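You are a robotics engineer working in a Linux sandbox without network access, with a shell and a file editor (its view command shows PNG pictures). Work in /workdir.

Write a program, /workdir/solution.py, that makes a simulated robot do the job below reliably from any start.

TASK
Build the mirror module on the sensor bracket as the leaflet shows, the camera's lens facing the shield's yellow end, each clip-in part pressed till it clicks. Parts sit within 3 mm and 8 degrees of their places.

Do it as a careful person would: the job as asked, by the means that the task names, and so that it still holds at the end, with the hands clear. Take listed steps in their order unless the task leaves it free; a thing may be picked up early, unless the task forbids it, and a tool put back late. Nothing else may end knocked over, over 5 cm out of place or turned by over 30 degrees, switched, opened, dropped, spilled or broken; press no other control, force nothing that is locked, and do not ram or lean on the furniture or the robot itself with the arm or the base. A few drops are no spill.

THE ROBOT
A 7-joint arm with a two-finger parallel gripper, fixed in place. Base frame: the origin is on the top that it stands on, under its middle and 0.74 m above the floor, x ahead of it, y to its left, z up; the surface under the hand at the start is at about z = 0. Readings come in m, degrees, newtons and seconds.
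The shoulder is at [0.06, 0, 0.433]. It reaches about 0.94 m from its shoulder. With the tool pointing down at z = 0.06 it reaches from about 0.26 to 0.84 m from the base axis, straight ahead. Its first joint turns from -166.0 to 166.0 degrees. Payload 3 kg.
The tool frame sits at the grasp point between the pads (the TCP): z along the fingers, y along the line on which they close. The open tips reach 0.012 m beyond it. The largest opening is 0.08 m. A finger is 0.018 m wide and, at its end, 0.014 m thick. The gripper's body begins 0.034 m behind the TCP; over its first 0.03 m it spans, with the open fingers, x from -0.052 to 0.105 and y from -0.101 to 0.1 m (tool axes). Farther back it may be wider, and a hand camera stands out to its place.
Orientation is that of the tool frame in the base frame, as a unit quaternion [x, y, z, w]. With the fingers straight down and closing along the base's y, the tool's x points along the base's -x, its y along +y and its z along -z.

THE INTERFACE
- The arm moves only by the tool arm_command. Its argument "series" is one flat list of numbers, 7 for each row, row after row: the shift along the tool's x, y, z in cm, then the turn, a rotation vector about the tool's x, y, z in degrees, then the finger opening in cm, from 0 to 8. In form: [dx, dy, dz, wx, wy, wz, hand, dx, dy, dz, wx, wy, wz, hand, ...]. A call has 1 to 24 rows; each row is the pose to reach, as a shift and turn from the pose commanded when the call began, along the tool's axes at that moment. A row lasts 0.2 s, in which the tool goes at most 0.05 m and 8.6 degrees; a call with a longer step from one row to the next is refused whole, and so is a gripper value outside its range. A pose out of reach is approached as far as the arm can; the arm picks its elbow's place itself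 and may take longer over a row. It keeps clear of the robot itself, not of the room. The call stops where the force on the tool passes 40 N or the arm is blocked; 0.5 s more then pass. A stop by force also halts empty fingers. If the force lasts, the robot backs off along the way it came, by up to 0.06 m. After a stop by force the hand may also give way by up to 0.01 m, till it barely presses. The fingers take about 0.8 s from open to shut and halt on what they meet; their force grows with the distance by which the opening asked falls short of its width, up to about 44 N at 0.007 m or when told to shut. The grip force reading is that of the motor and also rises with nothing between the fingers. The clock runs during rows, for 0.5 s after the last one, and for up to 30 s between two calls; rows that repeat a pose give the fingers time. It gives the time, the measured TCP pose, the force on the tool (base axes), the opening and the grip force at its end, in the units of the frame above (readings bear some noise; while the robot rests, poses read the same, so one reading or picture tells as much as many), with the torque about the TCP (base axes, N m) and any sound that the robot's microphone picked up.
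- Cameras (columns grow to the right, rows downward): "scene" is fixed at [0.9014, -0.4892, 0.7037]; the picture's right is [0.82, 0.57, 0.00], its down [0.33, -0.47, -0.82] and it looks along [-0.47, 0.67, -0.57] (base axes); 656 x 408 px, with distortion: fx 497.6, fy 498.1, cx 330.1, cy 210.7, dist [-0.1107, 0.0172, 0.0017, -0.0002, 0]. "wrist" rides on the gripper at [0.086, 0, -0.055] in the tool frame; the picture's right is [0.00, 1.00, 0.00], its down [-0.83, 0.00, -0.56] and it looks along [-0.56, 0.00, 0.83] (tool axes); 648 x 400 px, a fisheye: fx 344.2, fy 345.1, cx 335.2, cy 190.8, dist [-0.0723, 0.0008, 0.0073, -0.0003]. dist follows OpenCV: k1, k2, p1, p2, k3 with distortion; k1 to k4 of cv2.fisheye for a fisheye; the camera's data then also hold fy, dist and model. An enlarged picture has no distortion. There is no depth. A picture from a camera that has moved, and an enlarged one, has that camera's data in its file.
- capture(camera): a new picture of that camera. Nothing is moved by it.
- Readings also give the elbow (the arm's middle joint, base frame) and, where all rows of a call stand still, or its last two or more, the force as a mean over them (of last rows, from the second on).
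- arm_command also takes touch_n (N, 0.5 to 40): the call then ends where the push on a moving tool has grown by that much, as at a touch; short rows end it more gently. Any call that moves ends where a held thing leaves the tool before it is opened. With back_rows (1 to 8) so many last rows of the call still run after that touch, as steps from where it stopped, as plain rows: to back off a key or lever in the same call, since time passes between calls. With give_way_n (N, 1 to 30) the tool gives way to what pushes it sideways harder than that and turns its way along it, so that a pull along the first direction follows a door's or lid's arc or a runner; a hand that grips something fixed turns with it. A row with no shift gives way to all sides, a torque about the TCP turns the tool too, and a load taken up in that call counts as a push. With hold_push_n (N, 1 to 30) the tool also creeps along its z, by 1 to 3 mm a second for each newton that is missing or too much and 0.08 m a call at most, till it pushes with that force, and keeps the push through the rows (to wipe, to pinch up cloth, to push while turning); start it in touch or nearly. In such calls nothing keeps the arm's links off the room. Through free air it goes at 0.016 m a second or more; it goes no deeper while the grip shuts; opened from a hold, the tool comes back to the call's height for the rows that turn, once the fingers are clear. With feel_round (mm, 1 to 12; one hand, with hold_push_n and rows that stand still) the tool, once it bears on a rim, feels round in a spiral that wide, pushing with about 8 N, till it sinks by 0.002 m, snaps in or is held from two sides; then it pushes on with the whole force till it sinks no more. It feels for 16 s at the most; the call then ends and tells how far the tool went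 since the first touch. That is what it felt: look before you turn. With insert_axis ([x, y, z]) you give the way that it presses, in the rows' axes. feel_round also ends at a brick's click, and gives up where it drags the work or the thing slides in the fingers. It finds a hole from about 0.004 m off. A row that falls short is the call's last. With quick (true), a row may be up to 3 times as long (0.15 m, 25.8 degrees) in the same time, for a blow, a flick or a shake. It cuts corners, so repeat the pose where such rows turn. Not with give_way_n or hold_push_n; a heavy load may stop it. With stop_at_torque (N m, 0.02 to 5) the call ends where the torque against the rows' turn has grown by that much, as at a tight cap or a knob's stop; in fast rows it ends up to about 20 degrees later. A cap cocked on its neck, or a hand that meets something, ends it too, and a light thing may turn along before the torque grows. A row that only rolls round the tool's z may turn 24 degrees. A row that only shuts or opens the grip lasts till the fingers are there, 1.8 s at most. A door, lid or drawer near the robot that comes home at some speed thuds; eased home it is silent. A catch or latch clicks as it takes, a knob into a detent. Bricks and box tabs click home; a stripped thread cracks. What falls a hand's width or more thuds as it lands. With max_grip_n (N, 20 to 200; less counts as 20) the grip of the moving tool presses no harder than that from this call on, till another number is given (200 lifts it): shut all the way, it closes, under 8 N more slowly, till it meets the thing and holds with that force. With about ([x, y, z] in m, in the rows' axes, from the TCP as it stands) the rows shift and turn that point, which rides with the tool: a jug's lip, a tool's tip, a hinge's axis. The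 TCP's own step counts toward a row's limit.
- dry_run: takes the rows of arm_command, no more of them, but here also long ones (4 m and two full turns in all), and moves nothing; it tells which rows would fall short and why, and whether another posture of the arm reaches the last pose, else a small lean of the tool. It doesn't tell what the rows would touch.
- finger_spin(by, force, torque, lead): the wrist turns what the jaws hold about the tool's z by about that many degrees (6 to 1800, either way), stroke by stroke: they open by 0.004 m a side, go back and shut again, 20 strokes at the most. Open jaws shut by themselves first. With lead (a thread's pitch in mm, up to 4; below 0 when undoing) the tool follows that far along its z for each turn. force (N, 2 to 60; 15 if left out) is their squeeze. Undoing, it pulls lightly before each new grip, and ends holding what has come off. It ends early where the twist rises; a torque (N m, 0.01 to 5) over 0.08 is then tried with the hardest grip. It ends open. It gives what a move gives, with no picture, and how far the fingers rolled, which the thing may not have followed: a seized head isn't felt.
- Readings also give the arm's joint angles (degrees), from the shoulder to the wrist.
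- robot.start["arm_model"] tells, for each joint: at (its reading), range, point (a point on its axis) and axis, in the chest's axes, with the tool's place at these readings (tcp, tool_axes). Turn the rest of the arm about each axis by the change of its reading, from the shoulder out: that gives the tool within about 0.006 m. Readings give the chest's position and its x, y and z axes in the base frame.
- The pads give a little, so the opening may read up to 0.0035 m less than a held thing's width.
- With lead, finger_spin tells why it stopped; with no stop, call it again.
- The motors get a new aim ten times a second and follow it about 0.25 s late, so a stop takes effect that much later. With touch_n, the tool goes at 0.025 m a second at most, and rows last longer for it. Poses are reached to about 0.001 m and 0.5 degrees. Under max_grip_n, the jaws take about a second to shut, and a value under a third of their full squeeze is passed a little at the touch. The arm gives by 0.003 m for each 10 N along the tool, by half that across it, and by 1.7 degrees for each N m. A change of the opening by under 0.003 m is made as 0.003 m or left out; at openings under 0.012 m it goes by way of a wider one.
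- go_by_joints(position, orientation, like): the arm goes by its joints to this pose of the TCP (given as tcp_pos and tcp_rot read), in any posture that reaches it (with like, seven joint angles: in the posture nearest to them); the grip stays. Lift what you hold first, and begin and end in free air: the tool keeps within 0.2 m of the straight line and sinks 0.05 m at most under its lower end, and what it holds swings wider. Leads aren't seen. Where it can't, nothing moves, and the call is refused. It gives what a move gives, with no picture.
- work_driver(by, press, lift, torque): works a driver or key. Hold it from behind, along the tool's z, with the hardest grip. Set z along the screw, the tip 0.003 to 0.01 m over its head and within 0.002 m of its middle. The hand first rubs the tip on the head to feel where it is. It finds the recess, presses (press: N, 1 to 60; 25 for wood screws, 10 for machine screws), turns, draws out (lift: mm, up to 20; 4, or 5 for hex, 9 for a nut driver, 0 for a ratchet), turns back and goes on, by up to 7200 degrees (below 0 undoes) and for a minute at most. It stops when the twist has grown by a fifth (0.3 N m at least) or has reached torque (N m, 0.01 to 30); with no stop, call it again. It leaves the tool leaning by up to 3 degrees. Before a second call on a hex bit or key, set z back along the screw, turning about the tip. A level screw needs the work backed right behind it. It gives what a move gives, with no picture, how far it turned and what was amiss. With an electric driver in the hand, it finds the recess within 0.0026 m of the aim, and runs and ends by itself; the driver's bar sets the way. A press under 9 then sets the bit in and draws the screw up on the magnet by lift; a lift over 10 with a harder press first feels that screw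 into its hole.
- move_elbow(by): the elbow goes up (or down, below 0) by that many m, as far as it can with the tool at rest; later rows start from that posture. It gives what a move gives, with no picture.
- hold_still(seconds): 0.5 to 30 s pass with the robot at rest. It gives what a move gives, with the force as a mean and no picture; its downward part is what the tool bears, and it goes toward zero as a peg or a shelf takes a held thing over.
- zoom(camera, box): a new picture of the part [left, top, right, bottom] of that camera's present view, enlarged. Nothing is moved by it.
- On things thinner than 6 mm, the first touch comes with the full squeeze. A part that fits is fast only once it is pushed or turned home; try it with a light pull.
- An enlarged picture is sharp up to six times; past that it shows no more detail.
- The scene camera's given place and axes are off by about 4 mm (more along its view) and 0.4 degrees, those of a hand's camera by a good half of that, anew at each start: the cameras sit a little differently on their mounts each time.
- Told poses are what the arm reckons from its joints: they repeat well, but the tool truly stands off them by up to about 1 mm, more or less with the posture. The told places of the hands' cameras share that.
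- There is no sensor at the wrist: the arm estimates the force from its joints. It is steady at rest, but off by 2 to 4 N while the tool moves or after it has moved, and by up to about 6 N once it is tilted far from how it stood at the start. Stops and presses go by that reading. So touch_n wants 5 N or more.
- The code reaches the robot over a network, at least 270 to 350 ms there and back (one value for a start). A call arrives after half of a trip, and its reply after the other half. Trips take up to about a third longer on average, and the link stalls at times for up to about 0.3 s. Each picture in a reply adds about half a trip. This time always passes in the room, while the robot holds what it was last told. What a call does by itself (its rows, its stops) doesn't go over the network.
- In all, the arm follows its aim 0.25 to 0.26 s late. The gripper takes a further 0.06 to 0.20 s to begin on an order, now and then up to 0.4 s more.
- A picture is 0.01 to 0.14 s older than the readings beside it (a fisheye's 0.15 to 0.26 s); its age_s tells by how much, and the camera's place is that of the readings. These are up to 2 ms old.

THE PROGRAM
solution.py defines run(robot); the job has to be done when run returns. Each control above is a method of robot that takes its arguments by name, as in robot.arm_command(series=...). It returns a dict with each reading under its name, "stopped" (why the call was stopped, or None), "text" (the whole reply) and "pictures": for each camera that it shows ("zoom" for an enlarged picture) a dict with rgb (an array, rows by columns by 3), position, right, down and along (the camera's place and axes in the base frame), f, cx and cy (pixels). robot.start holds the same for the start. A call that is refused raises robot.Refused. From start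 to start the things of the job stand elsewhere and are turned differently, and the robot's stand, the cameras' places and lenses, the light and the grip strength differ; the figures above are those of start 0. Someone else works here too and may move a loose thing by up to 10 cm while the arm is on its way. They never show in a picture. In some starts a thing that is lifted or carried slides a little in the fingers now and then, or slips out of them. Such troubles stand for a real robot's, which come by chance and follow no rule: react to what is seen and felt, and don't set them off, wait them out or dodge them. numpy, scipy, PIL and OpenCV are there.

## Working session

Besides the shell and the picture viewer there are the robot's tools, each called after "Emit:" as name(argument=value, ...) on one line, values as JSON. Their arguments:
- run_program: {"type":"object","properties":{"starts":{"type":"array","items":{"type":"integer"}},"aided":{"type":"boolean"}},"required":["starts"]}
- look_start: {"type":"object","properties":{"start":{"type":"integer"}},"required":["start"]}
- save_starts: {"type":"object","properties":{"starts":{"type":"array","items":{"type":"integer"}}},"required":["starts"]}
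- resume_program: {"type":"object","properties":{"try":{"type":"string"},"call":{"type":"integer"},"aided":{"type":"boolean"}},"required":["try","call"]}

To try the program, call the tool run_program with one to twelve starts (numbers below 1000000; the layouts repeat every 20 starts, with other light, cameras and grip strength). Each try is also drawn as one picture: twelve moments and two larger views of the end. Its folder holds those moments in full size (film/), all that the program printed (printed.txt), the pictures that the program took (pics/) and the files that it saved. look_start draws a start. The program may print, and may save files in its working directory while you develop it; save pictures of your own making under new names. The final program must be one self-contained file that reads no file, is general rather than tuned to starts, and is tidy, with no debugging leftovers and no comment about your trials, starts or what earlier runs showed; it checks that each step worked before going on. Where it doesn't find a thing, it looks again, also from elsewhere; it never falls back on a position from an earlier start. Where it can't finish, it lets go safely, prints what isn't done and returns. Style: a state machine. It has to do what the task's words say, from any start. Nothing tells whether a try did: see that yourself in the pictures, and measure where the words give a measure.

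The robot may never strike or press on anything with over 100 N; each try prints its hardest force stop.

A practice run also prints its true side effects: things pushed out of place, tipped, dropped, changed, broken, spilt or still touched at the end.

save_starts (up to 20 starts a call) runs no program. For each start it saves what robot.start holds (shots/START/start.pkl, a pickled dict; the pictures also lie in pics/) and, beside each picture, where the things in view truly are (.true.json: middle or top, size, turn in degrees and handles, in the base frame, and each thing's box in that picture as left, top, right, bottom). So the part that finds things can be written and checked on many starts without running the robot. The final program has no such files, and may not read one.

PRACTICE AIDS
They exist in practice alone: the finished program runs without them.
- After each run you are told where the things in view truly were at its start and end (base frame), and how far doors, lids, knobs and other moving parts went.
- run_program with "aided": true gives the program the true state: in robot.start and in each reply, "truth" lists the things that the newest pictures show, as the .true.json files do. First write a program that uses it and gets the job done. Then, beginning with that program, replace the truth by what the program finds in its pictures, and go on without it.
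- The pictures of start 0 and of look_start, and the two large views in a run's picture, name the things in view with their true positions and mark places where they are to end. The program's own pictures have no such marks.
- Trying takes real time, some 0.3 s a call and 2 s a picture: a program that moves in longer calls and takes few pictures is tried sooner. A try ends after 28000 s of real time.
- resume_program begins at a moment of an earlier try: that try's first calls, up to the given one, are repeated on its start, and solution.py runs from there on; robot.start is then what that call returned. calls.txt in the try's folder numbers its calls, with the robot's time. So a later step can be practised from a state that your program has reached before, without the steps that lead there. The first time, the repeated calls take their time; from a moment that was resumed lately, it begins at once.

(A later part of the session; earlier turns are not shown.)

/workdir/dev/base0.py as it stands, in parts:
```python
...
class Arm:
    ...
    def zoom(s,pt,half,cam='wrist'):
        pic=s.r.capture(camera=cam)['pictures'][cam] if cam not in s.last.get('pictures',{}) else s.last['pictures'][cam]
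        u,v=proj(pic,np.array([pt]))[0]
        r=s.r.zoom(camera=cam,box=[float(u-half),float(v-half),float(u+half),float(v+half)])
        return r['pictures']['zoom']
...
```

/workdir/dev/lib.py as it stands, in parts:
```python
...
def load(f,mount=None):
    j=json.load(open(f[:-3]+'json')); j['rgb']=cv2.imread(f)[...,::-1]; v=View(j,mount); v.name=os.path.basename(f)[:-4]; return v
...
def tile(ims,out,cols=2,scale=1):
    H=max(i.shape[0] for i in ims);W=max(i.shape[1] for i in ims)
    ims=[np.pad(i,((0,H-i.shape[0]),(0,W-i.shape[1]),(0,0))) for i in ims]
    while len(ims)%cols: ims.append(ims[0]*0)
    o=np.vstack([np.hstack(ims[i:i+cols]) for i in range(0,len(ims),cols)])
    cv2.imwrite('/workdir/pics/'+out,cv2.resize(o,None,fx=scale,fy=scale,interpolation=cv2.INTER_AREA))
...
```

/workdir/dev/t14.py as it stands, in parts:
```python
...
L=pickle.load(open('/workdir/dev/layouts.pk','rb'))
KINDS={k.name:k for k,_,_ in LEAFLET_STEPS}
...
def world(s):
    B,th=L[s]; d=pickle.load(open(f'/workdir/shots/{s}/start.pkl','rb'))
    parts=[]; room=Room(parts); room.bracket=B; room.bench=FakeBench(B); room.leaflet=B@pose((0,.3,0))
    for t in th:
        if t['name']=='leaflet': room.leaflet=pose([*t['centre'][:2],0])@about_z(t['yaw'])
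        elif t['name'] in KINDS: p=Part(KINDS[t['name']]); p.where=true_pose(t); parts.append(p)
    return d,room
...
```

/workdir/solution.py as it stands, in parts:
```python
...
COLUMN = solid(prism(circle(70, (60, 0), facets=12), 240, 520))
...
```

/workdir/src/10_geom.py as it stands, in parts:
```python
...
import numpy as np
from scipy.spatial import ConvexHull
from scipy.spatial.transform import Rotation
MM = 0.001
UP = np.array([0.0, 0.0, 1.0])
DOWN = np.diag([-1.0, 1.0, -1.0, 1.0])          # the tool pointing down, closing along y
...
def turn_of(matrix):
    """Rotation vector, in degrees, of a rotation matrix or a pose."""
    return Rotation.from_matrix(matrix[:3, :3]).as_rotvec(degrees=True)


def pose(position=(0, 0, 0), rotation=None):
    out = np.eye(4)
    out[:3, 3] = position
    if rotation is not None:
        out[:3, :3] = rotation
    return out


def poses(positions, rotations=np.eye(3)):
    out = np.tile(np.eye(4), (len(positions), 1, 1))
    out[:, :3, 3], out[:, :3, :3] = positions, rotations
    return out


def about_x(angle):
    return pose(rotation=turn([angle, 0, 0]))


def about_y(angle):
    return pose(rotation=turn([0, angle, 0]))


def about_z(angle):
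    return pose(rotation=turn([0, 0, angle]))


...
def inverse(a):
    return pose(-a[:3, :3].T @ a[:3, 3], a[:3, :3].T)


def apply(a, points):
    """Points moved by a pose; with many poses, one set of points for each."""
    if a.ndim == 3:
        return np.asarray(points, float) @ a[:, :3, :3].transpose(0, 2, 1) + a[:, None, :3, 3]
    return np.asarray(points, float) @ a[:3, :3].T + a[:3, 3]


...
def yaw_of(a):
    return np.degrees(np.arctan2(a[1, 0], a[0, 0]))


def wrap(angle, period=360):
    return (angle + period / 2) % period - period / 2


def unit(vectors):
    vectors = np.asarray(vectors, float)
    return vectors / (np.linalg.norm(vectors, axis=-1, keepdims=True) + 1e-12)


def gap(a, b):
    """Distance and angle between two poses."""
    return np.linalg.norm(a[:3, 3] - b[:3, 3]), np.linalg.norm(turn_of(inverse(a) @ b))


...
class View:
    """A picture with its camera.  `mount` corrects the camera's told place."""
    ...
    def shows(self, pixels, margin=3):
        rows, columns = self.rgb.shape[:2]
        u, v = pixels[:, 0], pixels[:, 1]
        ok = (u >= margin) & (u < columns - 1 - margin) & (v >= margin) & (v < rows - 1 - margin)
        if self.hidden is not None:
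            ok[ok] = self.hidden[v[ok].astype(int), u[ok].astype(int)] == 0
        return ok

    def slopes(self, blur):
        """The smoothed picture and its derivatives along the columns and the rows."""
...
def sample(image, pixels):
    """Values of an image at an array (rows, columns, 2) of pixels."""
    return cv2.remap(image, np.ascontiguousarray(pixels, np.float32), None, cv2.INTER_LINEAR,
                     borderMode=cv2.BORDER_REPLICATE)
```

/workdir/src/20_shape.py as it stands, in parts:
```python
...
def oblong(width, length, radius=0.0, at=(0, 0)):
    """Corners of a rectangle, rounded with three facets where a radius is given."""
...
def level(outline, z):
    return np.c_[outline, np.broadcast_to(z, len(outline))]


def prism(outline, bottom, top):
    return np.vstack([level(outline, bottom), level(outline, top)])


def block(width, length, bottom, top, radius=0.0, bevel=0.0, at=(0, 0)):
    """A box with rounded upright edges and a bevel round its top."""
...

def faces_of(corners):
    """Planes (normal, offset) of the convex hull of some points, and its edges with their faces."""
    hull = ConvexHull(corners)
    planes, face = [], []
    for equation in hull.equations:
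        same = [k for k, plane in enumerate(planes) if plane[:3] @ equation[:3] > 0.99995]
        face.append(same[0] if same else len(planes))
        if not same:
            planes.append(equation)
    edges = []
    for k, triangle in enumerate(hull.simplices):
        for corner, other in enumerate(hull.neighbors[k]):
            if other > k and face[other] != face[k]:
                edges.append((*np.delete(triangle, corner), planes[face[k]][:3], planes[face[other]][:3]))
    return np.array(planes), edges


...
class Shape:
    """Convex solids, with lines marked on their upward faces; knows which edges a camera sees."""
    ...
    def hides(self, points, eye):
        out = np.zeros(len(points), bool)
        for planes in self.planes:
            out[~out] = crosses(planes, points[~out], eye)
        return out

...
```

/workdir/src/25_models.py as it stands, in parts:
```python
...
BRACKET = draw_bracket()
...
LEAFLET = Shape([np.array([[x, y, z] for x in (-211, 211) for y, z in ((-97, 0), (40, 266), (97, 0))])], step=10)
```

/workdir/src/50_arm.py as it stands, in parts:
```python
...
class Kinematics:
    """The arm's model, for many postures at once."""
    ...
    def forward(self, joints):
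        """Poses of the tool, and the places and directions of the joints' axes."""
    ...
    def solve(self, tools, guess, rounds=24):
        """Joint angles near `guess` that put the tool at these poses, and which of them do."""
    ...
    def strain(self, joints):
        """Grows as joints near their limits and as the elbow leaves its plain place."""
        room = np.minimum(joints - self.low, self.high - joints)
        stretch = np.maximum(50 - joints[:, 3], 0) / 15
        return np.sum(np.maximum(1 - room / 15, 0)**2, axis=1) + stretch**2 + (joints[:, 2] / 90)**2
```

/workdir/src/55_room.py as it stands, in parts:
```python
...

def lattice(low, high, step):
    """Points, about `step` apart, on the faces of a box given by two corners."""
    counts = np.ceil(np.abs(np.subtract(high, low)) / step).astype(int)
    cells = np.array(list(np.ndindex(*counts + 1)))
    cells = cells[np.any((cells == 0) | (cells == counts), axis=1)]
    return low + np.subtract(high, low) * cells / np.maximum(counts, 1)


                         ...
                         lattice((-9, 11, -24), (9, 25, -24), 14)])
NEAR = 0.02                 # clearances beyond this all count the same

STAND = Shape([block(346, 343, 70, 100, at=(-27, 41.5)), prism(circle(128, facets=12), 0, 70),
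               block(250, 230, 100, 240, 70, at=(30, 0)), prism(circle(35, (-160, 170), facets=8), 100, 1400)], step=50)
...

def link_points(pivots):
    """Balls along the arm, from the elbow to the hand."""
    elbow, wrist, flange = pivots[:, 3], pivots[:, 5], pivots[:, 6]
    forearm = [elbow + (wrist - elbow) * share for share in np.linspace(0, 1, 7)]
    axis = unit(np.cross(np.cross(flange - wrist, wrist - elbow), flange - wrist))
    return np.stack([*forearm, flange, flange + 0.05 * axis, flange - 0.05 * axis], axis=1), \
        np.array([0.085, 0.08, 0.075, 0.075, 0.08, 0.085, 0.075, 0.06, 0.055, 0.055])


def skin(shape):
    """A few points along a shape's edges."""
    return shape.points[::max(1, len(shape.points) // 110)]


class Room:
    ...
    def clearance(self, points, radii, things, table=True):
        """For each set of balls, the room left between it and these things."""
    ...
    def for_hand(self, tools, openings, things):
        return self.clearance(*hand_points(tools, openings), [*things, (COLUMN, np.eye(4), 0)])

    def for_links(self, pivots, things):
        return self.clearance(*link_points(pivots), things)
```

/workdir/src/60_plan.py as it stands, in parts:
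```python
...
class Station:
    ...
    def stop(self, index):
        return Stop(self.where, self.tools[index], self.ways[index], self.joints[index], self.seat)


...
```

```bash
cd /workdir && cat > src/45_bench.py <<'EOF'


# -------------------------------------------------------------------------------- reading the bench

CELL = 2 * MM
BENCH_LOW, BENCH_CELLS = np.array([-0.8, -0.4, 0.0]), (800, 410)          # in the bracket's frame


def ramp(values, zero, one):
    return np.clip((values - zero) / (one - zero), 0, 1).astype(np.float32)


def tones_of(rgb, table):
    """How far each pixel shows each tone, judged against the table's colour."""
    logs = np.log(rgb + 6.0) - np.log(table + 6.0)
    light, warm = logs.mean(axis=-1), logs[..., 0] - logs[..., 2]
    green = logs[..., 1] - (logs[..., 0] + logs[..., 2]) / 2
    blue, orange = ramp(warm, -0.3, -0.6), ramp(warm, 0.45, 0.8)
    dark = ramp(light, -0.5, -0.8) * (1 - blue)
    plain = ramp(np.abs(warm), 0.35, 0.2)
    grey = np.maximum(ramp(green, -0.015, -0.04), ramp(np.abs(light + 0.05), 0.25, 0.4)) * plain
    paper = ramp(logs[..., 0] - logs[..., 1], 0.025, 0.06) * ramp(warm, 0.4, 0.3) * ramp(light, -0.6, -0.4)
    bare = ramp(np.abs(warm), 0.16, 0.1) * ramp(np.abs(green), 0.06, 0.04) * ramp(light, -0.55, -0.4)
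    return {"dark": dark, "blue": blue, "orange": orange, "grey": grey, "paper": paper, "bare": bare,
            "card": ramp(warm, 0.45, 0.6) * ramp(light, -1.2, -0.9)}


def bench_points(bracket, every=1):
    i, j = np.meshgrid(*[np.arange(every // 2, count, every) for count in BENCH_CELLS], indexing="ij")
    return apply(bracket, BENCH_LOW + CELL * np.stack([i, j, 0 * i], axis=-1))


class Plan:
    """A picture laid onto the bench top.  `things` are (shape, pose) that hide some of it."""

    def __init__(self, view, bracket, things):
        self.view, self.bracket = view, bracket
        self.eye = apply(inverse(bracket), view.camera[:3, 3])
        local = apply(inverse(view.camera), bench_points(bracket).reshape(-1, 3))
        pixels = view.pixels(local)
        self.shown = (view.shows(pixels) & (local[:, 2] > 0.55 * np.linalg.norm(local, axis=1))).reshape(BENCH_CELLS)
        for shape, where in things:
            self.shown &= cv2.dilate(self.shadow(shape, where), np.ones((5, 5))) == 0
        rgb = sample(view.slopes(0.9)[0], pixels.reshape(*BENCH_CELLS, 2))
        colours = rgb[self.shown][::7] if self.shown.sum() > 50 else rgb[0]
        pale = colours[colours.min(axis=1) >= 0.7 * np.percentile(colours.min(axis=1), 85)]
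        self.table = np.median(pale, axis=0)
        self.tones = tones_of(rgb, self.table)

    def shadow(self, shape, where, corner=(0, 0), size=BENCH_CELLS):
        """The cells of a window on the bench that a thing hides."""
        mask = np.zeros(size, np.uint8)
        for solid in shape.solids:
            points = apply(inverse(self.bracket) @ where, solid) - self.eye
            on_top = self.eye + points * self.eye[2] / np.maximum(-points[:, 2:], 0.01)
            cells = ((on_top - BENCH_LOW)[:, :2] / CELL - corner)[:, ::-1]
            cv2.fillConvexPoly(mask, cv2.convexHull(np.rint(cells * 8).astype(np.int32)), 1, shift=3)
        return mask

    def guesses(self, kind, rests):
        """(score, pose), best first, wherever a patch of the part's tone has about its outline."""
        tone = self.tones[kind.tone] * self.shown
        patches = cv2.morphologyEx((tone > 0.5).astype(np.uint8), cv2.MORPH_CLOSE, np.ones((3, 3)))
        least = 0.3 * np.prod(np.sort(kind.shape.high - kind.shape.low)[:2]) / CELL**2
        found = []
        for contour in cv2.findContours(patches, cv2.RETR_EXTERNAL, cv2.CHAIN_APPROX_SIMPLE)[0]:
            if least < cv2.contourArea(cv2.convexHull(contour)) < 0.06 / CELL**2:
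                cv2.drawContours(tone, [contour], -1, 1.0, -1)
                found += self._matches(kind, rests, tone, cv2.boundingRect(contour))
        return sorted(found, key=lambda guess: -guess[0])

    def _matches(self, kind, rests, tone, box):
        half = int(1.3 * np.linalg.norm(kind.shape.high - kind.shape.low) / 2 / CELL) + 12
        low, size = np.array(box[1::-1]), np.array(box[:1:-1])
        middle = low + size // 2
        filled = np.pad(np.where(self.shown, tone, 0.3), half, constant_values=0.3)
        window = filled[low[0]:low[0] + size[0] + 2 * half, low[1]:low[1] + size[1] + 2 * half]
        seen_at = BENCH_LOW + CELL * np.r_[middle, 0]
        for rest in rests:
            shrink = 1 - apply(rest, kind.shape.middle)[2] / self.eye[2]
            at = (self.eye + (seen_at - self.eye) * shrink) * [1, 1, 0]
            span = 360 / len(kind.turns) if rest[2, 2] > 0.9 else 360
            for yaw in np.arange(0, span, 6 if kind.radius > 0.05 else 15):
                where = pose(at) @ about_z(yaw) @ rest
                inside = self.shadow(kind.shape, self.bracket @ where, middle - half, (2 * half + 1,) * 2)
                ring = cv2.dilate(inside, np.ones((7, 7))) - inside
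                kernel = (inside / max(inside.sum(), 1) - ring / max(ring.sum(), 1)).astype(np.float32)
                scores = cv2.matchTemplate(window, kernel, cv2.TM_CCORR)
                best = np.unravel_index(np.argmax(scores), scores.shape)
                if scores[best] > 0.35:
                    yield scores[best], self.bracket @ pose(np.r_[low + best - middle, 0] * CELL * shrink) @ where


def fit_leaflet(plans):
    """Where the leaflet stands behind the bracket: paper within its outline and none round it."""
    def rim(out):
        line = lattice((-210 - out, -out, 0), (210 + out, 298 + out, 0), 30)
        edge = (np.abs(line[:, 0]) > 209 + out) | (np.abs(line[:, 1] - 149) > 148 + out)
        return apply(pose((0, -0.0965, 0)) @ about_x(62.8), line[edge] * MM)

    papers = [tones_of(plan.view.slopes(1.5)[0], plan.table)["paper"] for plan in plans]
    best, spans = np.array([0, 0.3, 0]), np.array([0.27, 0.15, 32])
    for cells, band in ((19, 22), (9, 10), (7, 6)):
        trials = best + spans * np.array(list(itertools.product(np.linspace(-1, 1, cells), repeat=3)))
        turns = Rotation.from_euler("z", trials[:, 2:], degrees=True).as_matrix()
        places = plans[0].bracket @ poses(trials * [1, 1, 0], turns)
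        scores = np.zeros(len(trials))
        for plan, paper in zip(plans, papers):
            for points, sign in ((rim(-band), 1), (rim(band), -1)):
                local = apply(inverse(plan.view.camera) @ places, points).reshape(-1, 3)
                pixels = plan.view.pixels(local)
                shown = plan.view.shows(pixels) & (local[:, 2] > 0.5 * np.linalg.norm(local, axis=1))
                values = sample(paper, pixels.reshape(len(trials), -1, 2))
                scores += sign * np.mean((values - 0.4) * shown.reshape(values.shape), axis=1)
        best, spans = trials[np.argmax(scores)], 3 * spans / (cells - 1)
    return places[np.argmax(scores)], scores.max()
EOF
python3 - <<'EOF'
p='/workdir/src/55_room.py'
s=open(p).read()
a=s.index('def lattice'); b=s.index('PALM =')
lat=s[a:b]; s=s[:a]+s[b:]
s=s.replace('''NEAR = 0.02 ''','''JAW = Shape([prism(oblong(20, 15, at=(0, 7)), -7, 12.5), np.vstack([level(oblong(23, 9, at=(0, 11)), -6), level(oblong(24, 26, at=(0, 14)), -35)])], step=50)
HOUSING = Shape([block(44, 210, -110, -33)], step=50)
NEAR = 0.02 ''')
s=s.replace('''def link_points''','''def hand_shapes(tool, opening):
    """What of the hand stands in its own camera's way, as (shape, pose)."""
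    return [(HOUSING, tool), *[(JAW, tool @ about_z(side) @ pose((0, opening / 2, 0))) for side in (0, 180)]]


def link_points''')
open(p,'w').write(s)
p='/workdir/src/20_shape.py'
s=open(p).read()
s=s.replace('def faces_of',lat+'def faces_of')
open(p,'w').write(s)
EOF
cat > dev/t16.py <<'EOF'
__name__='x'
exec(open('/workdir/dev/t14.py').read())
ims=[]
for s in map(int,sys.argv[1:]):
    d,room=world(s); B=room.bracket
    tool=pose(d['tcp_pos'],Rotation.from_quat(d['tcp_rot']).as_matrix())
    base=[(STAND,np.eye(4)),(BRACKET,B)]
    t=time.time()
    pw=Plan(View(d['pictures']['wrist']),B,base+hand_shapes(tool,.08)); ps=Plan(View(d['pictures']['scene']),B,base)
    t1=time.time(); out=f'{s} {t1-t:.2f}s'
    for pl in ([ps],[pw],[ps,pw]):
        Lf,sc=fit_leaflet(pl); E=inverse(room.leaflet)@Lf
        out+=f' | {sc:.2f} {E[0,3]*1000:.0f} {E[1,3]*1000:.0f} {yaw_of(E):.1f}'
    print(out,'truth' if any(t['name']=='leaflet' for t in L[s][1]) else '',f'{time.time()-t1:.1f}s',pw.table,ps.table)
EOF
python3 dev/t16.py $(seq 0 19)
```

```text
0 0.18s | 0.60 10 -5 -3.0 | 0.46 -2 5 -0.7 | 0.80 -2 4 -0.5 truth 0.4s [187.333 183.283 170.05 ] [175.435 178.351 171.653]
1 0.11s | 0.55 -11 -7 -0.9 | 0.45 -4 0 -0.3 | 0.81 -11 -5 -0.3 truth 0.3s [183.57  181.319 160.219] [145.009 145.462 129.205]
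2 0.11s | 0.62 9 4 -0.6 | 0.68 1 5 -0.8 | 1.25 3 6 -0.6 truth 0.3s [175.257 177.305 160.308] [164.146 161.308 142.827]
3 0.10s | 0.60 19 -3 6.7 | 0.32 22 -8 7.8 | 0.92 24 -4 7.3  0.3s [171.659 174.884 157.106] [155.464 165.015 153.141]
4 0.11s | 0.69 -54 -3 -3.3 | 0.23 -161 -5 -0.9 | 0.91 -53 -2 -2.7  0.3s [171.238 172.766 156.295] [153.668 149.634 132.208]
5 0.11s | 0.62 6 5 -2.1 | 0.36 -2 4 1.0 | 0.94 0 8 -0.8 truth 0.3s [147.79  154.104 149.946] [162.322 174.203 175.379]
6 0.12s | 0.69 9 -1 -1.0 | 0.29 -89 3 0.4 | 0.97 4 2 -0.3 truth 0.4s [147.102 146.279 131.104] [153.789 163.008 153.979]
7 0.11s | 0.47 -12 -1 -0.7 | 0.24 -18 3 0.0 | 0.65 -17 -0 0.7 truth 0.4s [172.521 175.865 164.852] [151.178 160.241 153.907]
8 0.12s | 0.75 -6 16 -11.3 | 0.13 -30 1 -5.3 | 0.82 -6 17 -11.8  0.4s [141.262 146.694 134.853] [136.082 139.653 125.258]
9 0.11s | 0.53 30 -67 -6.9 | 0.17 11 -55 -0.7 | 0.54 30 -67 -6.4  0.3s [189.288 190.118 177.8  ] [166.609 174.225 164.66 ]
10 0.11s | 0.61 -3 3 -0.3 | 0.30 -3 5 -0.3 | 0.87 -3 2 0.2 truth 0.3s [147.84  153.578 145.725] [171.885 172.067 162.476]
11 0.12s | 0.43 19 -34 -12.0 | 0.28 17 -25 -11.3 | 0.68 13 -30 -10.7  0.3s [162.572 158.512 146.598] [141.568 149.216 144.045]
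12 0.11s | 0.88 4 13 -0.6 | 0.48 1 5 -0.3 | 1.15 3 10 -0.6 truth 0.4s [141.525 142.193 131.562] [162.237 178.281 171.897]
13 0.13s | 0.59 -90 -34 11.3 | 0.30 -90 -31 11.8 | 0.87 -90 -34 11.3  0.4s [164.363 172.737 169.169] [141.927 147.552 143.819]
14 0.12s | 0.82 120 -31 4.2 | 0.46 107 -31 6.4 | 1.14 114 -28 4.9  0.4s [151.148 155.025 145.902] [146.286 149.374 137.4  ]
15 0.12s | 0.64 1 2 1.1 | 0.37 1 1 0.4 | 0.98 1 1 0.4 truth 0.4s [182.054 180.418 159.565] [152.533 152.281 137.593]
16 0.12s | 0.27 -4 5 1.4 | 0.20 7 5 2.3 | 0.43 -4 1 0.3 truth 0.3s [157.311 162.903 156.628] [168.164 177.534 170.547]
17 0.13s | 0.66 -139 -10 -12.7 | 0.24 -189 15 -13.1 | 0.75 -139 -10 -12.9  0.4s [182.986 184.47  171.162] [157.046 162.54  156.576]
18 0.12s | 0.74 16 7 -0.9 | 0.71 3 -4 -0.2 | 0.96 8 6 -0.9 truth 0.4s [130.918 134.283 120.901] [141.851 145.325 130.34 ]
19 0.11s | 0.58 -71 -7 14.4 | 0.11 97 -11 35.8 | 0.58 -71 -7 14.4  0.4s [187.347 183.627 167.234] [147.125 141.364 122.763]
```

```bash
cd /workdir && cat > dev/t17.py <<'EOF'
__name__='x'
exec(open('/workdir/dev/t14.py').read())
ims=[]
for s in map(int,sys.argv[2:]):
    d,room=world(s); B=room.bracket
    tool=pose(d['tcp_pos'],Rotation.from_quat(d['tcp_rot']).as_matrix())
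    base=[(STAND,np.eye(4)),(BRACKET,B)]; hs=hand_shapes(tool,.08)
    pw=Plan(View(d['pictures']['wrist']),B,base+hs); ps=Plan(View(d['pictures']['scene']),B,base)
    Lf,sc=fit_leaflet([pw,ps])
    pl=Plan(View(d['pictures'][sys.argv[1]]),B,base+hs+[(LEAFLET,Lf)]); t=time.time(); out=f'{s}:'
    for name,k in KINDS.items():
        G=pl.guesses(k,k.rests[1:2] if k is MIRROR_STEM else k.rests[:1]); tr=[p for p in room.parts if p.kind is k]
        mid=lambda T:apply(T,k.shape.middle)
        out+=' '+name.split()[1][:4]
        for p in tr:
            m=pl.shadow(k.shape,p.where)>0
            if m.any() and pl.shown[m].mean()>.9:
                good=[g for g in G if np.linalg.norm(mid(g[1])-mid(p.where))<.015]
                out+=f' {good[0][0]:.2f}/{wrap(yaw_of(good[0][1])-yaw_of(p.where),360/len(k.turns) if k is not MIRROR_STEM else 360):.0f}' if good else ' MISS'
        bad=[g for g in G if all(np.linalg.norm(mid(g[1])-mid(p.where))>.03 for p in tr)]
        out+=f' ({bad[0][0]:.2f})' if bad else ''
        out+=' |'
    print(out,f'{time.time()-t:.1f}s')
    T=pl.tones; im=np.stack([np.maximum(T['blue'],T['grey']*.6),np.maximum(T['dark'],T['bare']*.25),np.maximum(T['orange'],T['card']*.5)],-1)*255*(.4+.6*pl.shown[...,None])
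    ims.append(np.ascontiguousarray(im.astype(np.uint8).transpose(1,0,2)[::-1]))
tile(ims,'a.png',4,.5)
EOF
python3 dev/t17.py wrist $(seq 0 19)
```

```text
0: came 0.80/-4 (0.80) | shie 0.77/-2 (0.54) | sens | lens 0.75/6 (0.37) | sens (0.66) | cove (0.70) | stem (0.53) | head 0.87/1 (0.44) | 1.3s
1: came (0.71) | shie 0.72/8 (0.77) | sens 0.76/34 | lens MISS (0.37) | sens MISS (0.69) | cove (0.74) | stem 0.68/-6 (0.52) | head 0.86/2 (0.52) | 1.3s
2: came 0.70/-9 (0.68) | shie 0.79/2 (0.68) | sens | lens 0.73/-0 (0.43) | sens 0.39/3 (0.73) | cove (0.64) | stem 0.74/-7 (0.55) | head 0.90/-2 (0.42) | 1.2s
3: came (0.68) | shie (0.70) | sens 0.76/-22 | lens 0.84/2 (0.45) | sens (0.65) | cove (0.50) | stem 0.72/-7 (0.51) | head 0.39/-2 (0.56) | 0.9s
4: came 0.88/2 (0.67) | shie (0.67) | sens 0.78/19 | lens (0.36) | sens 0.41/1 (0.66) | cove (0.42) | stem 0.73/5 (0.53) | head (0.49) | 1.4s
5: came 0.69/-5 (0.68) | shie (0.67) | sens 0.79/5 | lens 0.76/6 | sens 0.39/3 (0.62) | cove | stem 0.81/1 (0.68) | head MISS (0.39) | 1.2s
6: came 0.80/-7 (0.65) | shie 0.80/-8 (0.64) | sens 0.80/16 | lens 0.77/-6 | sens 0.37/-4 (0.72) | cove (0.47) | stem 0.82/0 (0.52) | head 0.62/-2 (0.44) | 1.2s
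7: came 0.84/5 (0.70) | shie (0.83) | sens 0.80/1 | lens 0.82/-4 (0.44) | sens 0.86/4 (0.69) | cove (0.42) | stem 0.83/-6 (0.64) | head 0.47/-1 (0.48) | 1.3s
8: came 0.85/9 (0.70) | shie (0.71) | sens 0.83/6 | lens 0.82/-3 (0.41) | sens 0.44/7 (0.73) | cove (0.57) | stem 0.76/-4 (0.52) | head 0.41/-2 (0.49) | 1.2s
9: came (0.73) | shie (0.73) | sens 0.77/-15 | lens 0.79/-6 (0.54) | sens 0.41/6 (0.71) | cove (0.52) | stem 0.85/-3 (0.60) | head 0.51/-1 (0.45) | 1.0s
10: came (0.79) | shie (0.85) | sens 0.84/4 | lens | sens 0.94/-4 (0.72) | cove (0.61) | stem 0.71/5 (0.57) | head 0.57/-1 (0.46) | 1.2s
11: came (0.75) | shie (0.82) | sens 0.79/-13 | lens 0.80/3 (0.42) | sens 0.90/4 (0.63) | cove (0.47) | stem 0.80/-3 (0.52) | head (0.46) | 1.1s
12: came 0.57/114 (0.66) | shie 0.76/6 (0.68) | sens 0.76/1 | lens 0.79/-5 (0.44) | sens (0.69) | cove 0.93/2 (0.49) | stem 0.73/-4 (0.58) | head MISS (0.52) | 2.0s
13: came 0.85/-10 (0.71) | shie 0.68/-82 (0.68) | sens 0.74/12 | lens 0.77/-5 (0.43) | sens (0.66) | cove 0.79/5 0.73/1 (0.59) | stem 0.82/-3 (0.56) | head (0.58) | 1.6s
14: came 0.62/13 (0.76) | shie 0.72/-4 (0.65) | sens 0.77/18 | lens (0.40) | sens 0.36/1 (0.67) | cove 0.92/-3 0.94/-0 (0.50) | stem 0.75/2 (0.52) | head MISS (0.68) | 2.1s
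15: came (0.73) | shie 0.69/11 (0.62) | sens | lens | sens 0.45/-3 (0.69) | cove 0.78/-2 (0.54) | stem (0.64) | head 0.42/-4 (0.48) | 1.0s
16: came (0.46) | shie (0.50) | sens | lens (0.38) | sens (0.44) | cove (0.49) | stem (0.54) | head (0.56) | 0.5s
17: came 0.86/6 (0.71) | shie 0.71/-97 (0.64) | sens 0.77/-1 | lens 0.78/-7 (0.35) | sens 0.39/7 (0.65) | cove 0.87/1 0.79/-3 (0.47) | stem 0.79/1 (0.59) | head 0.55/2 (0.49) | 1.6s
18: came (0.71) | shie (0.70) | sens 0.65/45 | lens 0.76/5 (0.43) | sens MISS (0.65) | cove (0.66) | stem 0.78/6 (0.64) | head 0.57/3 (0.53) | 1.1s
19: came 0.92/-1 (0.61) | shie 0.65/99 (0.65) | sens 0.77/-12 | lens 0.84/7 (0.43) | sens (0.63) | cove (0.55) | stem 0.78/-6 (0.56) | head 0.43/0 (0.47) | 1.1s
```

View /workdir/pics/a.png

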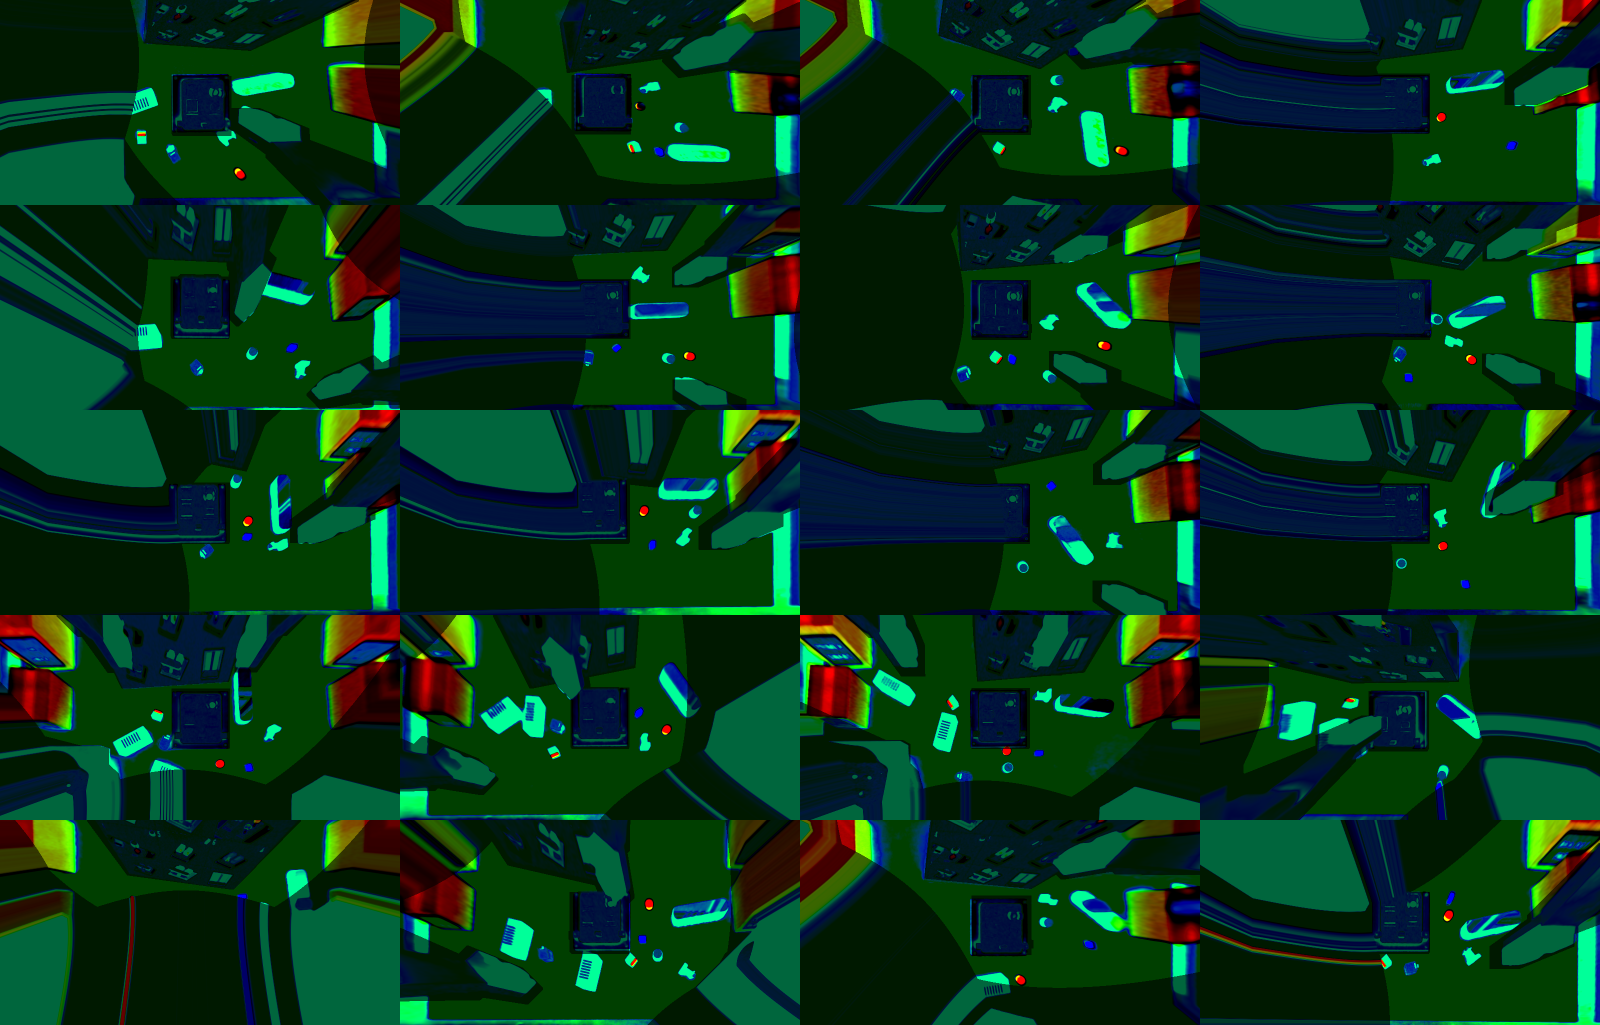

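```bash
cd /workdir && ls runs/005_start0/pics | head -8; cat runs/005_start0/pics/00[2-4]*.json; echo; cat runs/008_start0/pics/*zoom.json | head -c 900; echo; sed -n 1,30p dev/t3.py; head -12 runs/005_start0/calls.txt | cut -c1-200
```

```text
000_scene.json
000_scene.png
000_wrist.json
000_wrist.png
003_wrist.json
003_wrist.png
004_zoom.json
004_zoom.png
{"position": [0.2956, 0.2895, 0.2351], "right": [0.0016, 1.0, 0.0001], "down": [0.827, -0.0014, 0.5622], "along": [0.5622, -0.0008, -0.827], "f": 344.2, "cx": 335.2, "cy": 190.8, "fy": 345.1, "dist": [-0.0723, 0.0008, 0.0073, -0.0003], "model": "fisheye", "age_s": 0.228}{"position": [0.2956, 0.2895, 0.2351], "right": [0.0016, 1.0, 0.0001], "down": [0.827, -0.0014, 0.5621], "along": [0.5621, -0.0008, -0.827], "f": 515.6, "cx": 321.7, "cy": 328.7, "age_s": 0.202}
{"position": [0.3983, 0.1868, 0.1091], "right": [-0.9999, 0.0051, 0.0086], "down": [0.0091, 0.826, 0.5637], "along": [-0.0043, 0.5638, -0.826], "f": 381.9, "cx": 324.4, "cy": 302.5, "age_s": 0.206}{"position": [0.399, 0.1876, 0.188], "right": [-1.0, -0.0009, -0.0026], "down": [-0.0022, 0.8258, 0.5639], "along": [0.0017, 0.5639, -0.8258], "f": 615.1, "cx": 324.4, "cy": 300.3, "age_s": 0.224}{"position": [0.3983, 0.2448, 0.1069], "right": [-1.0, 0.0012, -0.0021], "down": [-0.0002, 0.827, 0.5622], "along": [0.0024, 0.5622, -0.827], "f": 381.9, "cx": 324.4, "cy": 302.5, "age_s": 0.202}{"position": [0.3978, 0.2443, 0.0888], "right": [-1.0, -0.0007, 0.0015], "down": [0.0003, 0.8262, 0.5634], "along": [-0.0017, 0.5634, -0.8262], "f": 615.1, "cx": 324.4, "cy": 300.3, "age_s": 0.227}{"position": [0.3986, 0.267, 0.1085], "right": [-0.0002, 1.0, -0.0006], "down": [0.8268, 0.0005, 0.5624], "along": 
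exec(open('/workdir/dev/lib.py').read())
V=views(5)[:32]
def pocket(w,l,at,z,d,h):
    rings=[(d['wall'],0),(d['wall'],h),(d['ch'],h),(0,h-d['cz']),(0,0)]
    c=np.array([level(oblong(w+2*o,l+2*o,0,at),z+k) for o,k in rings])
    return [np.vstack([c[:,k],c[:,(k+1)%4]]) for k in range(4)]
def build(d):
    z=d['z']
    so=[block(d['gw'],d['gl'],0,d['gz'],0,d['gb']),block(d['w'],d['l'],z-d['t'],z,d['r'],d['pb'])]
    so+=pocket(d['cw'],d['cl'],(d['cx'],d['cy']),z,d,d['chh'])+pocket(d['sw'],d['sl'],(d['sx'],d['sy']),z,d,d['sh'])+pocket(d['hw'],d['hl'],(d['hx'],d['hy']),z,d,d['hh'])
    so+=[block(d['rw'],d['rl'],z,z+d['rh'],1.4,d['rb'],(sx*d['rx'],y)) for sx in(-1,1) for y in (d['ry0'],d['ry1'])]
    so+=[block(d['bw'],d['bl'],z,z+d['bh'],2.5,d['bb'],(0,d['by']))]
    so+=[block(d['kw'],d['kl'],z,z+d['kh'],at=(sx*d['kx'],d['ky'])) for sx in (-1,1)]
    c=(d['dx'],d['dy'])
    ma=[closed(level(circle(d['dr'],c),z))]
    for a in (0,180):
        ma+=[level(circle(r,c,a-48,a+48,8),z+d['ah']) for r in (d['ao'],d['ai'])]
    return so,ma
dims=dict(gw=219,gl=223,gz=9.2,w=160,l=192,z=21.4,t=1.5,r=14,dr=12,dx=43.2,dy=48.2,wall=3,ch=1.5,cz=1.5,
 cw=37.3,cl=43,cx=-43,cy=-2,chh=5,sw=37,sl=33,sx=-43,sy=55,sh=5,hw=29,hl=19,hx=43,hy=-8,hh=5,
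 rw=49,rl=4,rh=6,rb=1.2,rx=43,ry0=-34,ry1=84,bw=24,bl=16,bh=10,bb=1.5,by=-72,kw=28,kl=24,kh=5,kx=86,ky=-68,ah=18,ao=24,ai=22)
dims.update(gw=220,gl=224,gz=10,gb=.8,pb=.5,t=3,z=22,dx=43,dy=48,cw=36.6,cl=42.6,sw=36.6,sl=32.6,hw=28.6,hl=18.6,chh=7,hh=6,ry0=-35,rl=4,rh=7,rb=1.3,bh=11,bb=1.9,kw=26,kl=22,kx=85,ky=-67.5,ao=23.5,ai=21.8)
x0,Bc=pickle.load(open('/workdir/dev/cal0.pk','rb'))
def B(x): return Bc@nudge([x[0],x[1],0,0,0,x[2]])
placer=lambda v,i:(lambda x:inverse(pose(x[9+i//4*3:12+i//4*3]*MM)@v.told@nudge(x[3:9]))@B(x))
x=np.r_[0,0,0,x0[3:9],np.zeros(24)]
x,S=dimfit(build,dims,'gw gl gz gb pb t z w l r rw rl rh rb ry0 ry1 bw bl bh bb by kw kl kh kx ky ah ao ai cz'.split(),V,placer,x,[10,10,5,3,3,3,.3,.3,.3]+[.15]*24,(.5,.4,.3,.3,.2,.2,.15,.15,.1,.1),step=2,dspread=.1)
print(x[9:].reshape(-1,3))
pickle.dump((x,B(x)),open('/workdir/dev/cal1.pk','wb'))
tile([draw([S[k]],x,2)[a:a+500,b:b+600] for k,a,b in ((1,280,690),(18,300,100))],'b.png')
1 2.1 s arm_command
2 4.3 s arm_command
3 4.7 s capture
4 5.2 s zoom
5 5.8 s capture
6 6.3 s zoom
7 6.8 s capture
8 7.4 s zoom
9 7.9 s capture
10 8.5 s zoom
11 10.9 s arm_command
12 11.3 s capture
```

```bash
cd /workdir && python3 - <<'EOF'
import json,glob
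for f in sorted(glob.glob('/workdir/runs/005_start0/pics/*.json'))[4:12]:
    j=json.load(open(f)); print(f[-14:],j.get('along'),j['f'],j['cx'],j['cy'])
EOF
cat > src/62_route.py <<'EOF'


# ------------------------------------------------------------------------------- ways through air

LEVERS = np.radians([0.6, 0.6, 0.45, 0.45, 0.25, 0.25, 0.12])       # travel of the hand for a degree
BERTH = 0.014               # room kept in passing


class Router:
    """Finds postures to go through, and postures to look from."""

    def __init__(self, planner):
        self.planner, self.model, self.room = planner, planner.model, planner.room

    def room_at(self, joints, opening, load=None):
        """Clearance of the arm in these postures; `load` is (part, its pose in the tool's frame)."""
        tools, pivots, _ = self.model.forward(joints)
        things = self.room.things(but=load and load[0])
        room = np.minimum(self.room.for_hand(tools, opening, things), self.room.for_links(pivots, things))
        if load:
            points = apply(tools @ load[1], skin(load[0].kind.shape))
            room = np.minimum(room, self.room.clearance(points, 0, [*things, (COLUMN, np.eye(4), 0)]))
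        return room

    def waypoints(self, ends):
        """Postures above both ends and above the way between them."""
        seeds = np.array([ends[0], ends[1], *[ends[0] + (ends[1] - ends[0]) * share for share in (0.3, 0.7)]])
        tools, starts = [], []
        for seed, tool in zip(seeds, self.model.forward(seeds)[0]):
            out = (tool[:3, 3] - self.model.shoulder) * [1, 1, 0]
            reach = np.linalg.norm(out)
            for rise in (0.04, 0.1, 0.18, 0.3):
                for wanted in {np.clip(reach, 0.27, 0.75), np.clip(reach, 0.36, 0.6), 0.4}:
                    tools.append(pose(unit(out) * (wanted - reach) + rise * UP) @ tool)
                    starts.append(seed)
        joints, done = self.model.solve(np.array(tools), np.array(starts))
        return joints[done]

    def route(self, start, goal, opening, load=None, shun=()):
        """The shortest chain of postures whose links are clear, or None."""
        nodes = np.vstack([start, goal, self.waypoints([start, goal])])
        room = self.room_at(nodes, opening, load)
        keep = (room > BERTH) | (np.arange(len(nodes)) < 2)
        nodes, room = nodes[keep], np.minimum(room[keep], BERTH)
        lengths = np.linalg.norm((nodes[:, None] - nodes) * LEVERS, axis=2) + 0.06
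        for a, b in shun:
            at = [np.argmin(np.abs(nodes - end).sum(axis=1)) for end in (a, b)]
            lengths[at[0], at[1]] = np.inf
        clear = set()
        for _ in range(250):
            before = dijkstra(lengths, indices=0, return_predecessors=True)[1]
            if before[1] < 0:
                break
            chain = [1]
            while chain[0]:
                chain.insert(0, before[chain[0]])
            for a, b in zip(chain, chain[1:]):
                if (a, b) not in clear:
                    travel = np.abs(nodes[b] - nodes[a]) @ LEVERS
                    shares = np.linspace(0, 1, int(travel / 0.022) + 3)
                    wanted = np.minimum(room[a] + 0.12 * travel * shares, room[b] + 0.12 * travel * (1 - shares))
                    found = self.room_at(nodes[a] + shares[:, None] * (nodes[b] - nodes[a]), opening, load)
                    if np.any(found < np.minimum(wanted, BERTH) - MM):
                        lengths[a, b] = np.inf
                        break
                    clear.add((a, b))
            else:
                return nodes[chain]
        return None

    def viewpoints(self, target, distance, joints, camera, headings=range(0, 360, 20)):
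        """Postures, best first, in which the camera (its pose in the tool's frame) faces `target`."""
        choices = np.array(list(itertools.product(headings, (-15, 0, 15, 30, 45), (0.85, 1, 1.2))))
        tools = np.array([pose(target) @ about_z(heading) @ about_y(-slant) @ DOWN @ about_z(90)
                          @ pose((0, 0, -distance * scale)) @ about_x(-5) @ inverse(camera)
                          for heading, slant, scale in choices])
        postures, done = self.planner.postures(tools)
        done[done] = self.room_at(postures[done], 0.08) > BERTH
        eyes, aim = (tools @ camera)[:, :3, 3], target + 0.015 * UP
        for shape, where, _ in [*self.room.furniture(), (COLUMN, np.eye(4), 0)]:
            done &= ~shape.hides(apply(inverse(where), eyes), apply(inverse(where), aim)) | (shape is BRACKET)
        costs = ((choices[:, 1] / 25)**2 + 3 * np.abs(choices[:, 2] - 1) + self.model.strain(postures)
                 + 1.5 * np.linalg.norm((postures - joints) * LEVERS, axis=1))
        return postures[done][np.argsort(costs[done])]
EOF
cat > src/70_robot.py <<'EOF'


# ------------------------------------------------------------------------------ moving and looking

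class Arm:
    """The robot's controls, in poses, with its latest readings."""

    def __init__(self, robot):
        self.robot, self.model = robot, Kinematics(robot.start)
        self.opening = robot.start["grip_width"]
        self.clicked = False
        self.read(robot.start)

    def read(self, reply):
        self.tool = pose(reply["tcp_pos"], Rotation.from_quat(reply["tcp_rot"]).as_matrix())
        self.joints, self.width = np.array(reply["joint angles"]), reply["grip_width"]
        self.force = np.array(reply["contact_force"])
        self.clicked |= any(line.startswith("heard") and "snap" in line for line in reply["text"].splitlines())
        return reply["stopped"] is None

    def rows(self, steps, **options):
        series = [float(value) for step in steps for value in (*step, np.clip(self.opening * 100, 0, 8))]
        return self.read(self.robot.arm_command(series=series, **options))

    def line(self, goal, stride=0.02, **options):
        """Goes straight to a pose.  Tells whether it went there without a stop."""
        while True:
            change = inverse(self.tool) @ goal
            distance, angle = gap(self.tool, goal)
            count = int(max(distance / stride, angle / 6)) + 1
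            shares = np.minimum(np.arange(1, min(count + 1, 24) + 1) / count, 1)
            if not self.rows(shares[:, None] * np.r_[change[:3, 3] * 100, turn_of(change)], **options):
                return False
            if count <= 24 or gap(self.tool, goal)[0] > distance - stride:
                return gap(self.tool, goal)[0] < 0.004

    def jaws(self, opening):
        if abs(opening - self.opening) > 0.5 * MM:
            self.opening = opening
            self.rows(np.zeros((1, 6)))

    def press(self, force, way, **options):
        """Pushes along a direction of the base frame for a second."""
        axis = (self.tool[:3, :3].T @ way).tolist()
        return self.rows(np.zeros((5, 6)), hold_push_n=force, insert_axis=axis, **options)

    def swing(self, joints):
        """Goes to a posture in legs so short that each keeps to the straight line between the angles."""
        start = self.joints
        legs = int(np.max(np.abs(joints - start) / [55, 55, 60, 70, 80, 80, 120])) + 1
        postures = start + np.arange(1, legs + 1)[:, None] / legs * (joints - start)
        for posture, tool in zip(postures, self.model.forward(postures)[0]):
            turned = Rotation.from_matrix(tool[:3, :3]).as_quat()
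            reply = self.robot.go_by_joints(position=tool[:3, 3].tolist(), orientation=turned.tolist(), like=posture.tolist())
            if not self.read(reply):
                return False
        return True


class Eyes:
    """The hand's camera."""

    def __init__(self, robot, arm):
        self.robot, self.arm = robot, arm
        self.lens = View(robot.start["pictures"]["wrist"])
        self.place = inverse(arm.tool) @ self.lens.told         # in the tool's frame, as told
        self.mount = np.eye(4)

    def hand(self):
        return hand_shapes(self.arm.tool, self.arm.width)

    def scene(self):
        return View(self.robot.capture(camera="scene")["pictures"]["scene"])

    def wide(self):
        return View(self.robot.capture(camera="wrist")["pictures"]["wrist"], self.mount)

    def close(self, points):
        """An enlarged picture that takes in these points."""
        pixels = self.lens.pixels(apply(inverse(self.arm.tool @ self.place @ self.mount), points))
        size = np.array(self.lens.rgb.shape[1::-1])
        low, high = np.clip([pixels.min(axis=0), pixels.max(axis=0)], 0, size)
        half = np.clip(np.max(high - low) / 2 + 8, 56, size[1] / 2)
        middle = np.clip((low + high) / 2, half, size - half)
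        box = np.clip(np.r_[middle - half, middle + half], 0, np.tile(size, 2))
        return View(self.robot.zoom(camera="wrist", box=box.tolist())["pictures"]["zoom"], self.mount)
EOF
sed -i 's/^from scipy.spatial import ConvexHull$/from scipy.sparse.csgraph import dijkstra\nfrom scipy.spatial import ConvexHull/' src/10_geom.py
```

```text
006_wrist.json [0.5621, -0.0009, -0.827] 344.2 335.2 190.8
/007_zoom.json [0.5622, -0.0008, -0.827] 1322.1 125.7 598.8
008_wrist.json [0.5621, -0.0008, -0.827] 344.2 335.2 190.8
/009_zoom.json [0.5621, -0.0008, -0.827] 1341.7 110.7 115.8
010_wrist.json [0.5621, -0.0008, -0.827] 344.2 335.2 190.8
/011_zoom.json [0.5622, -0.0008, -0.827] 1343.0 589.0 195.7
014_wrist.json [0.0814, 0.0042, -0.9967] 344.2 335.2 190.8
/015_zoom.json [0.0814, 0.0042, -0.9967] 514.4 329.8 332.3
```

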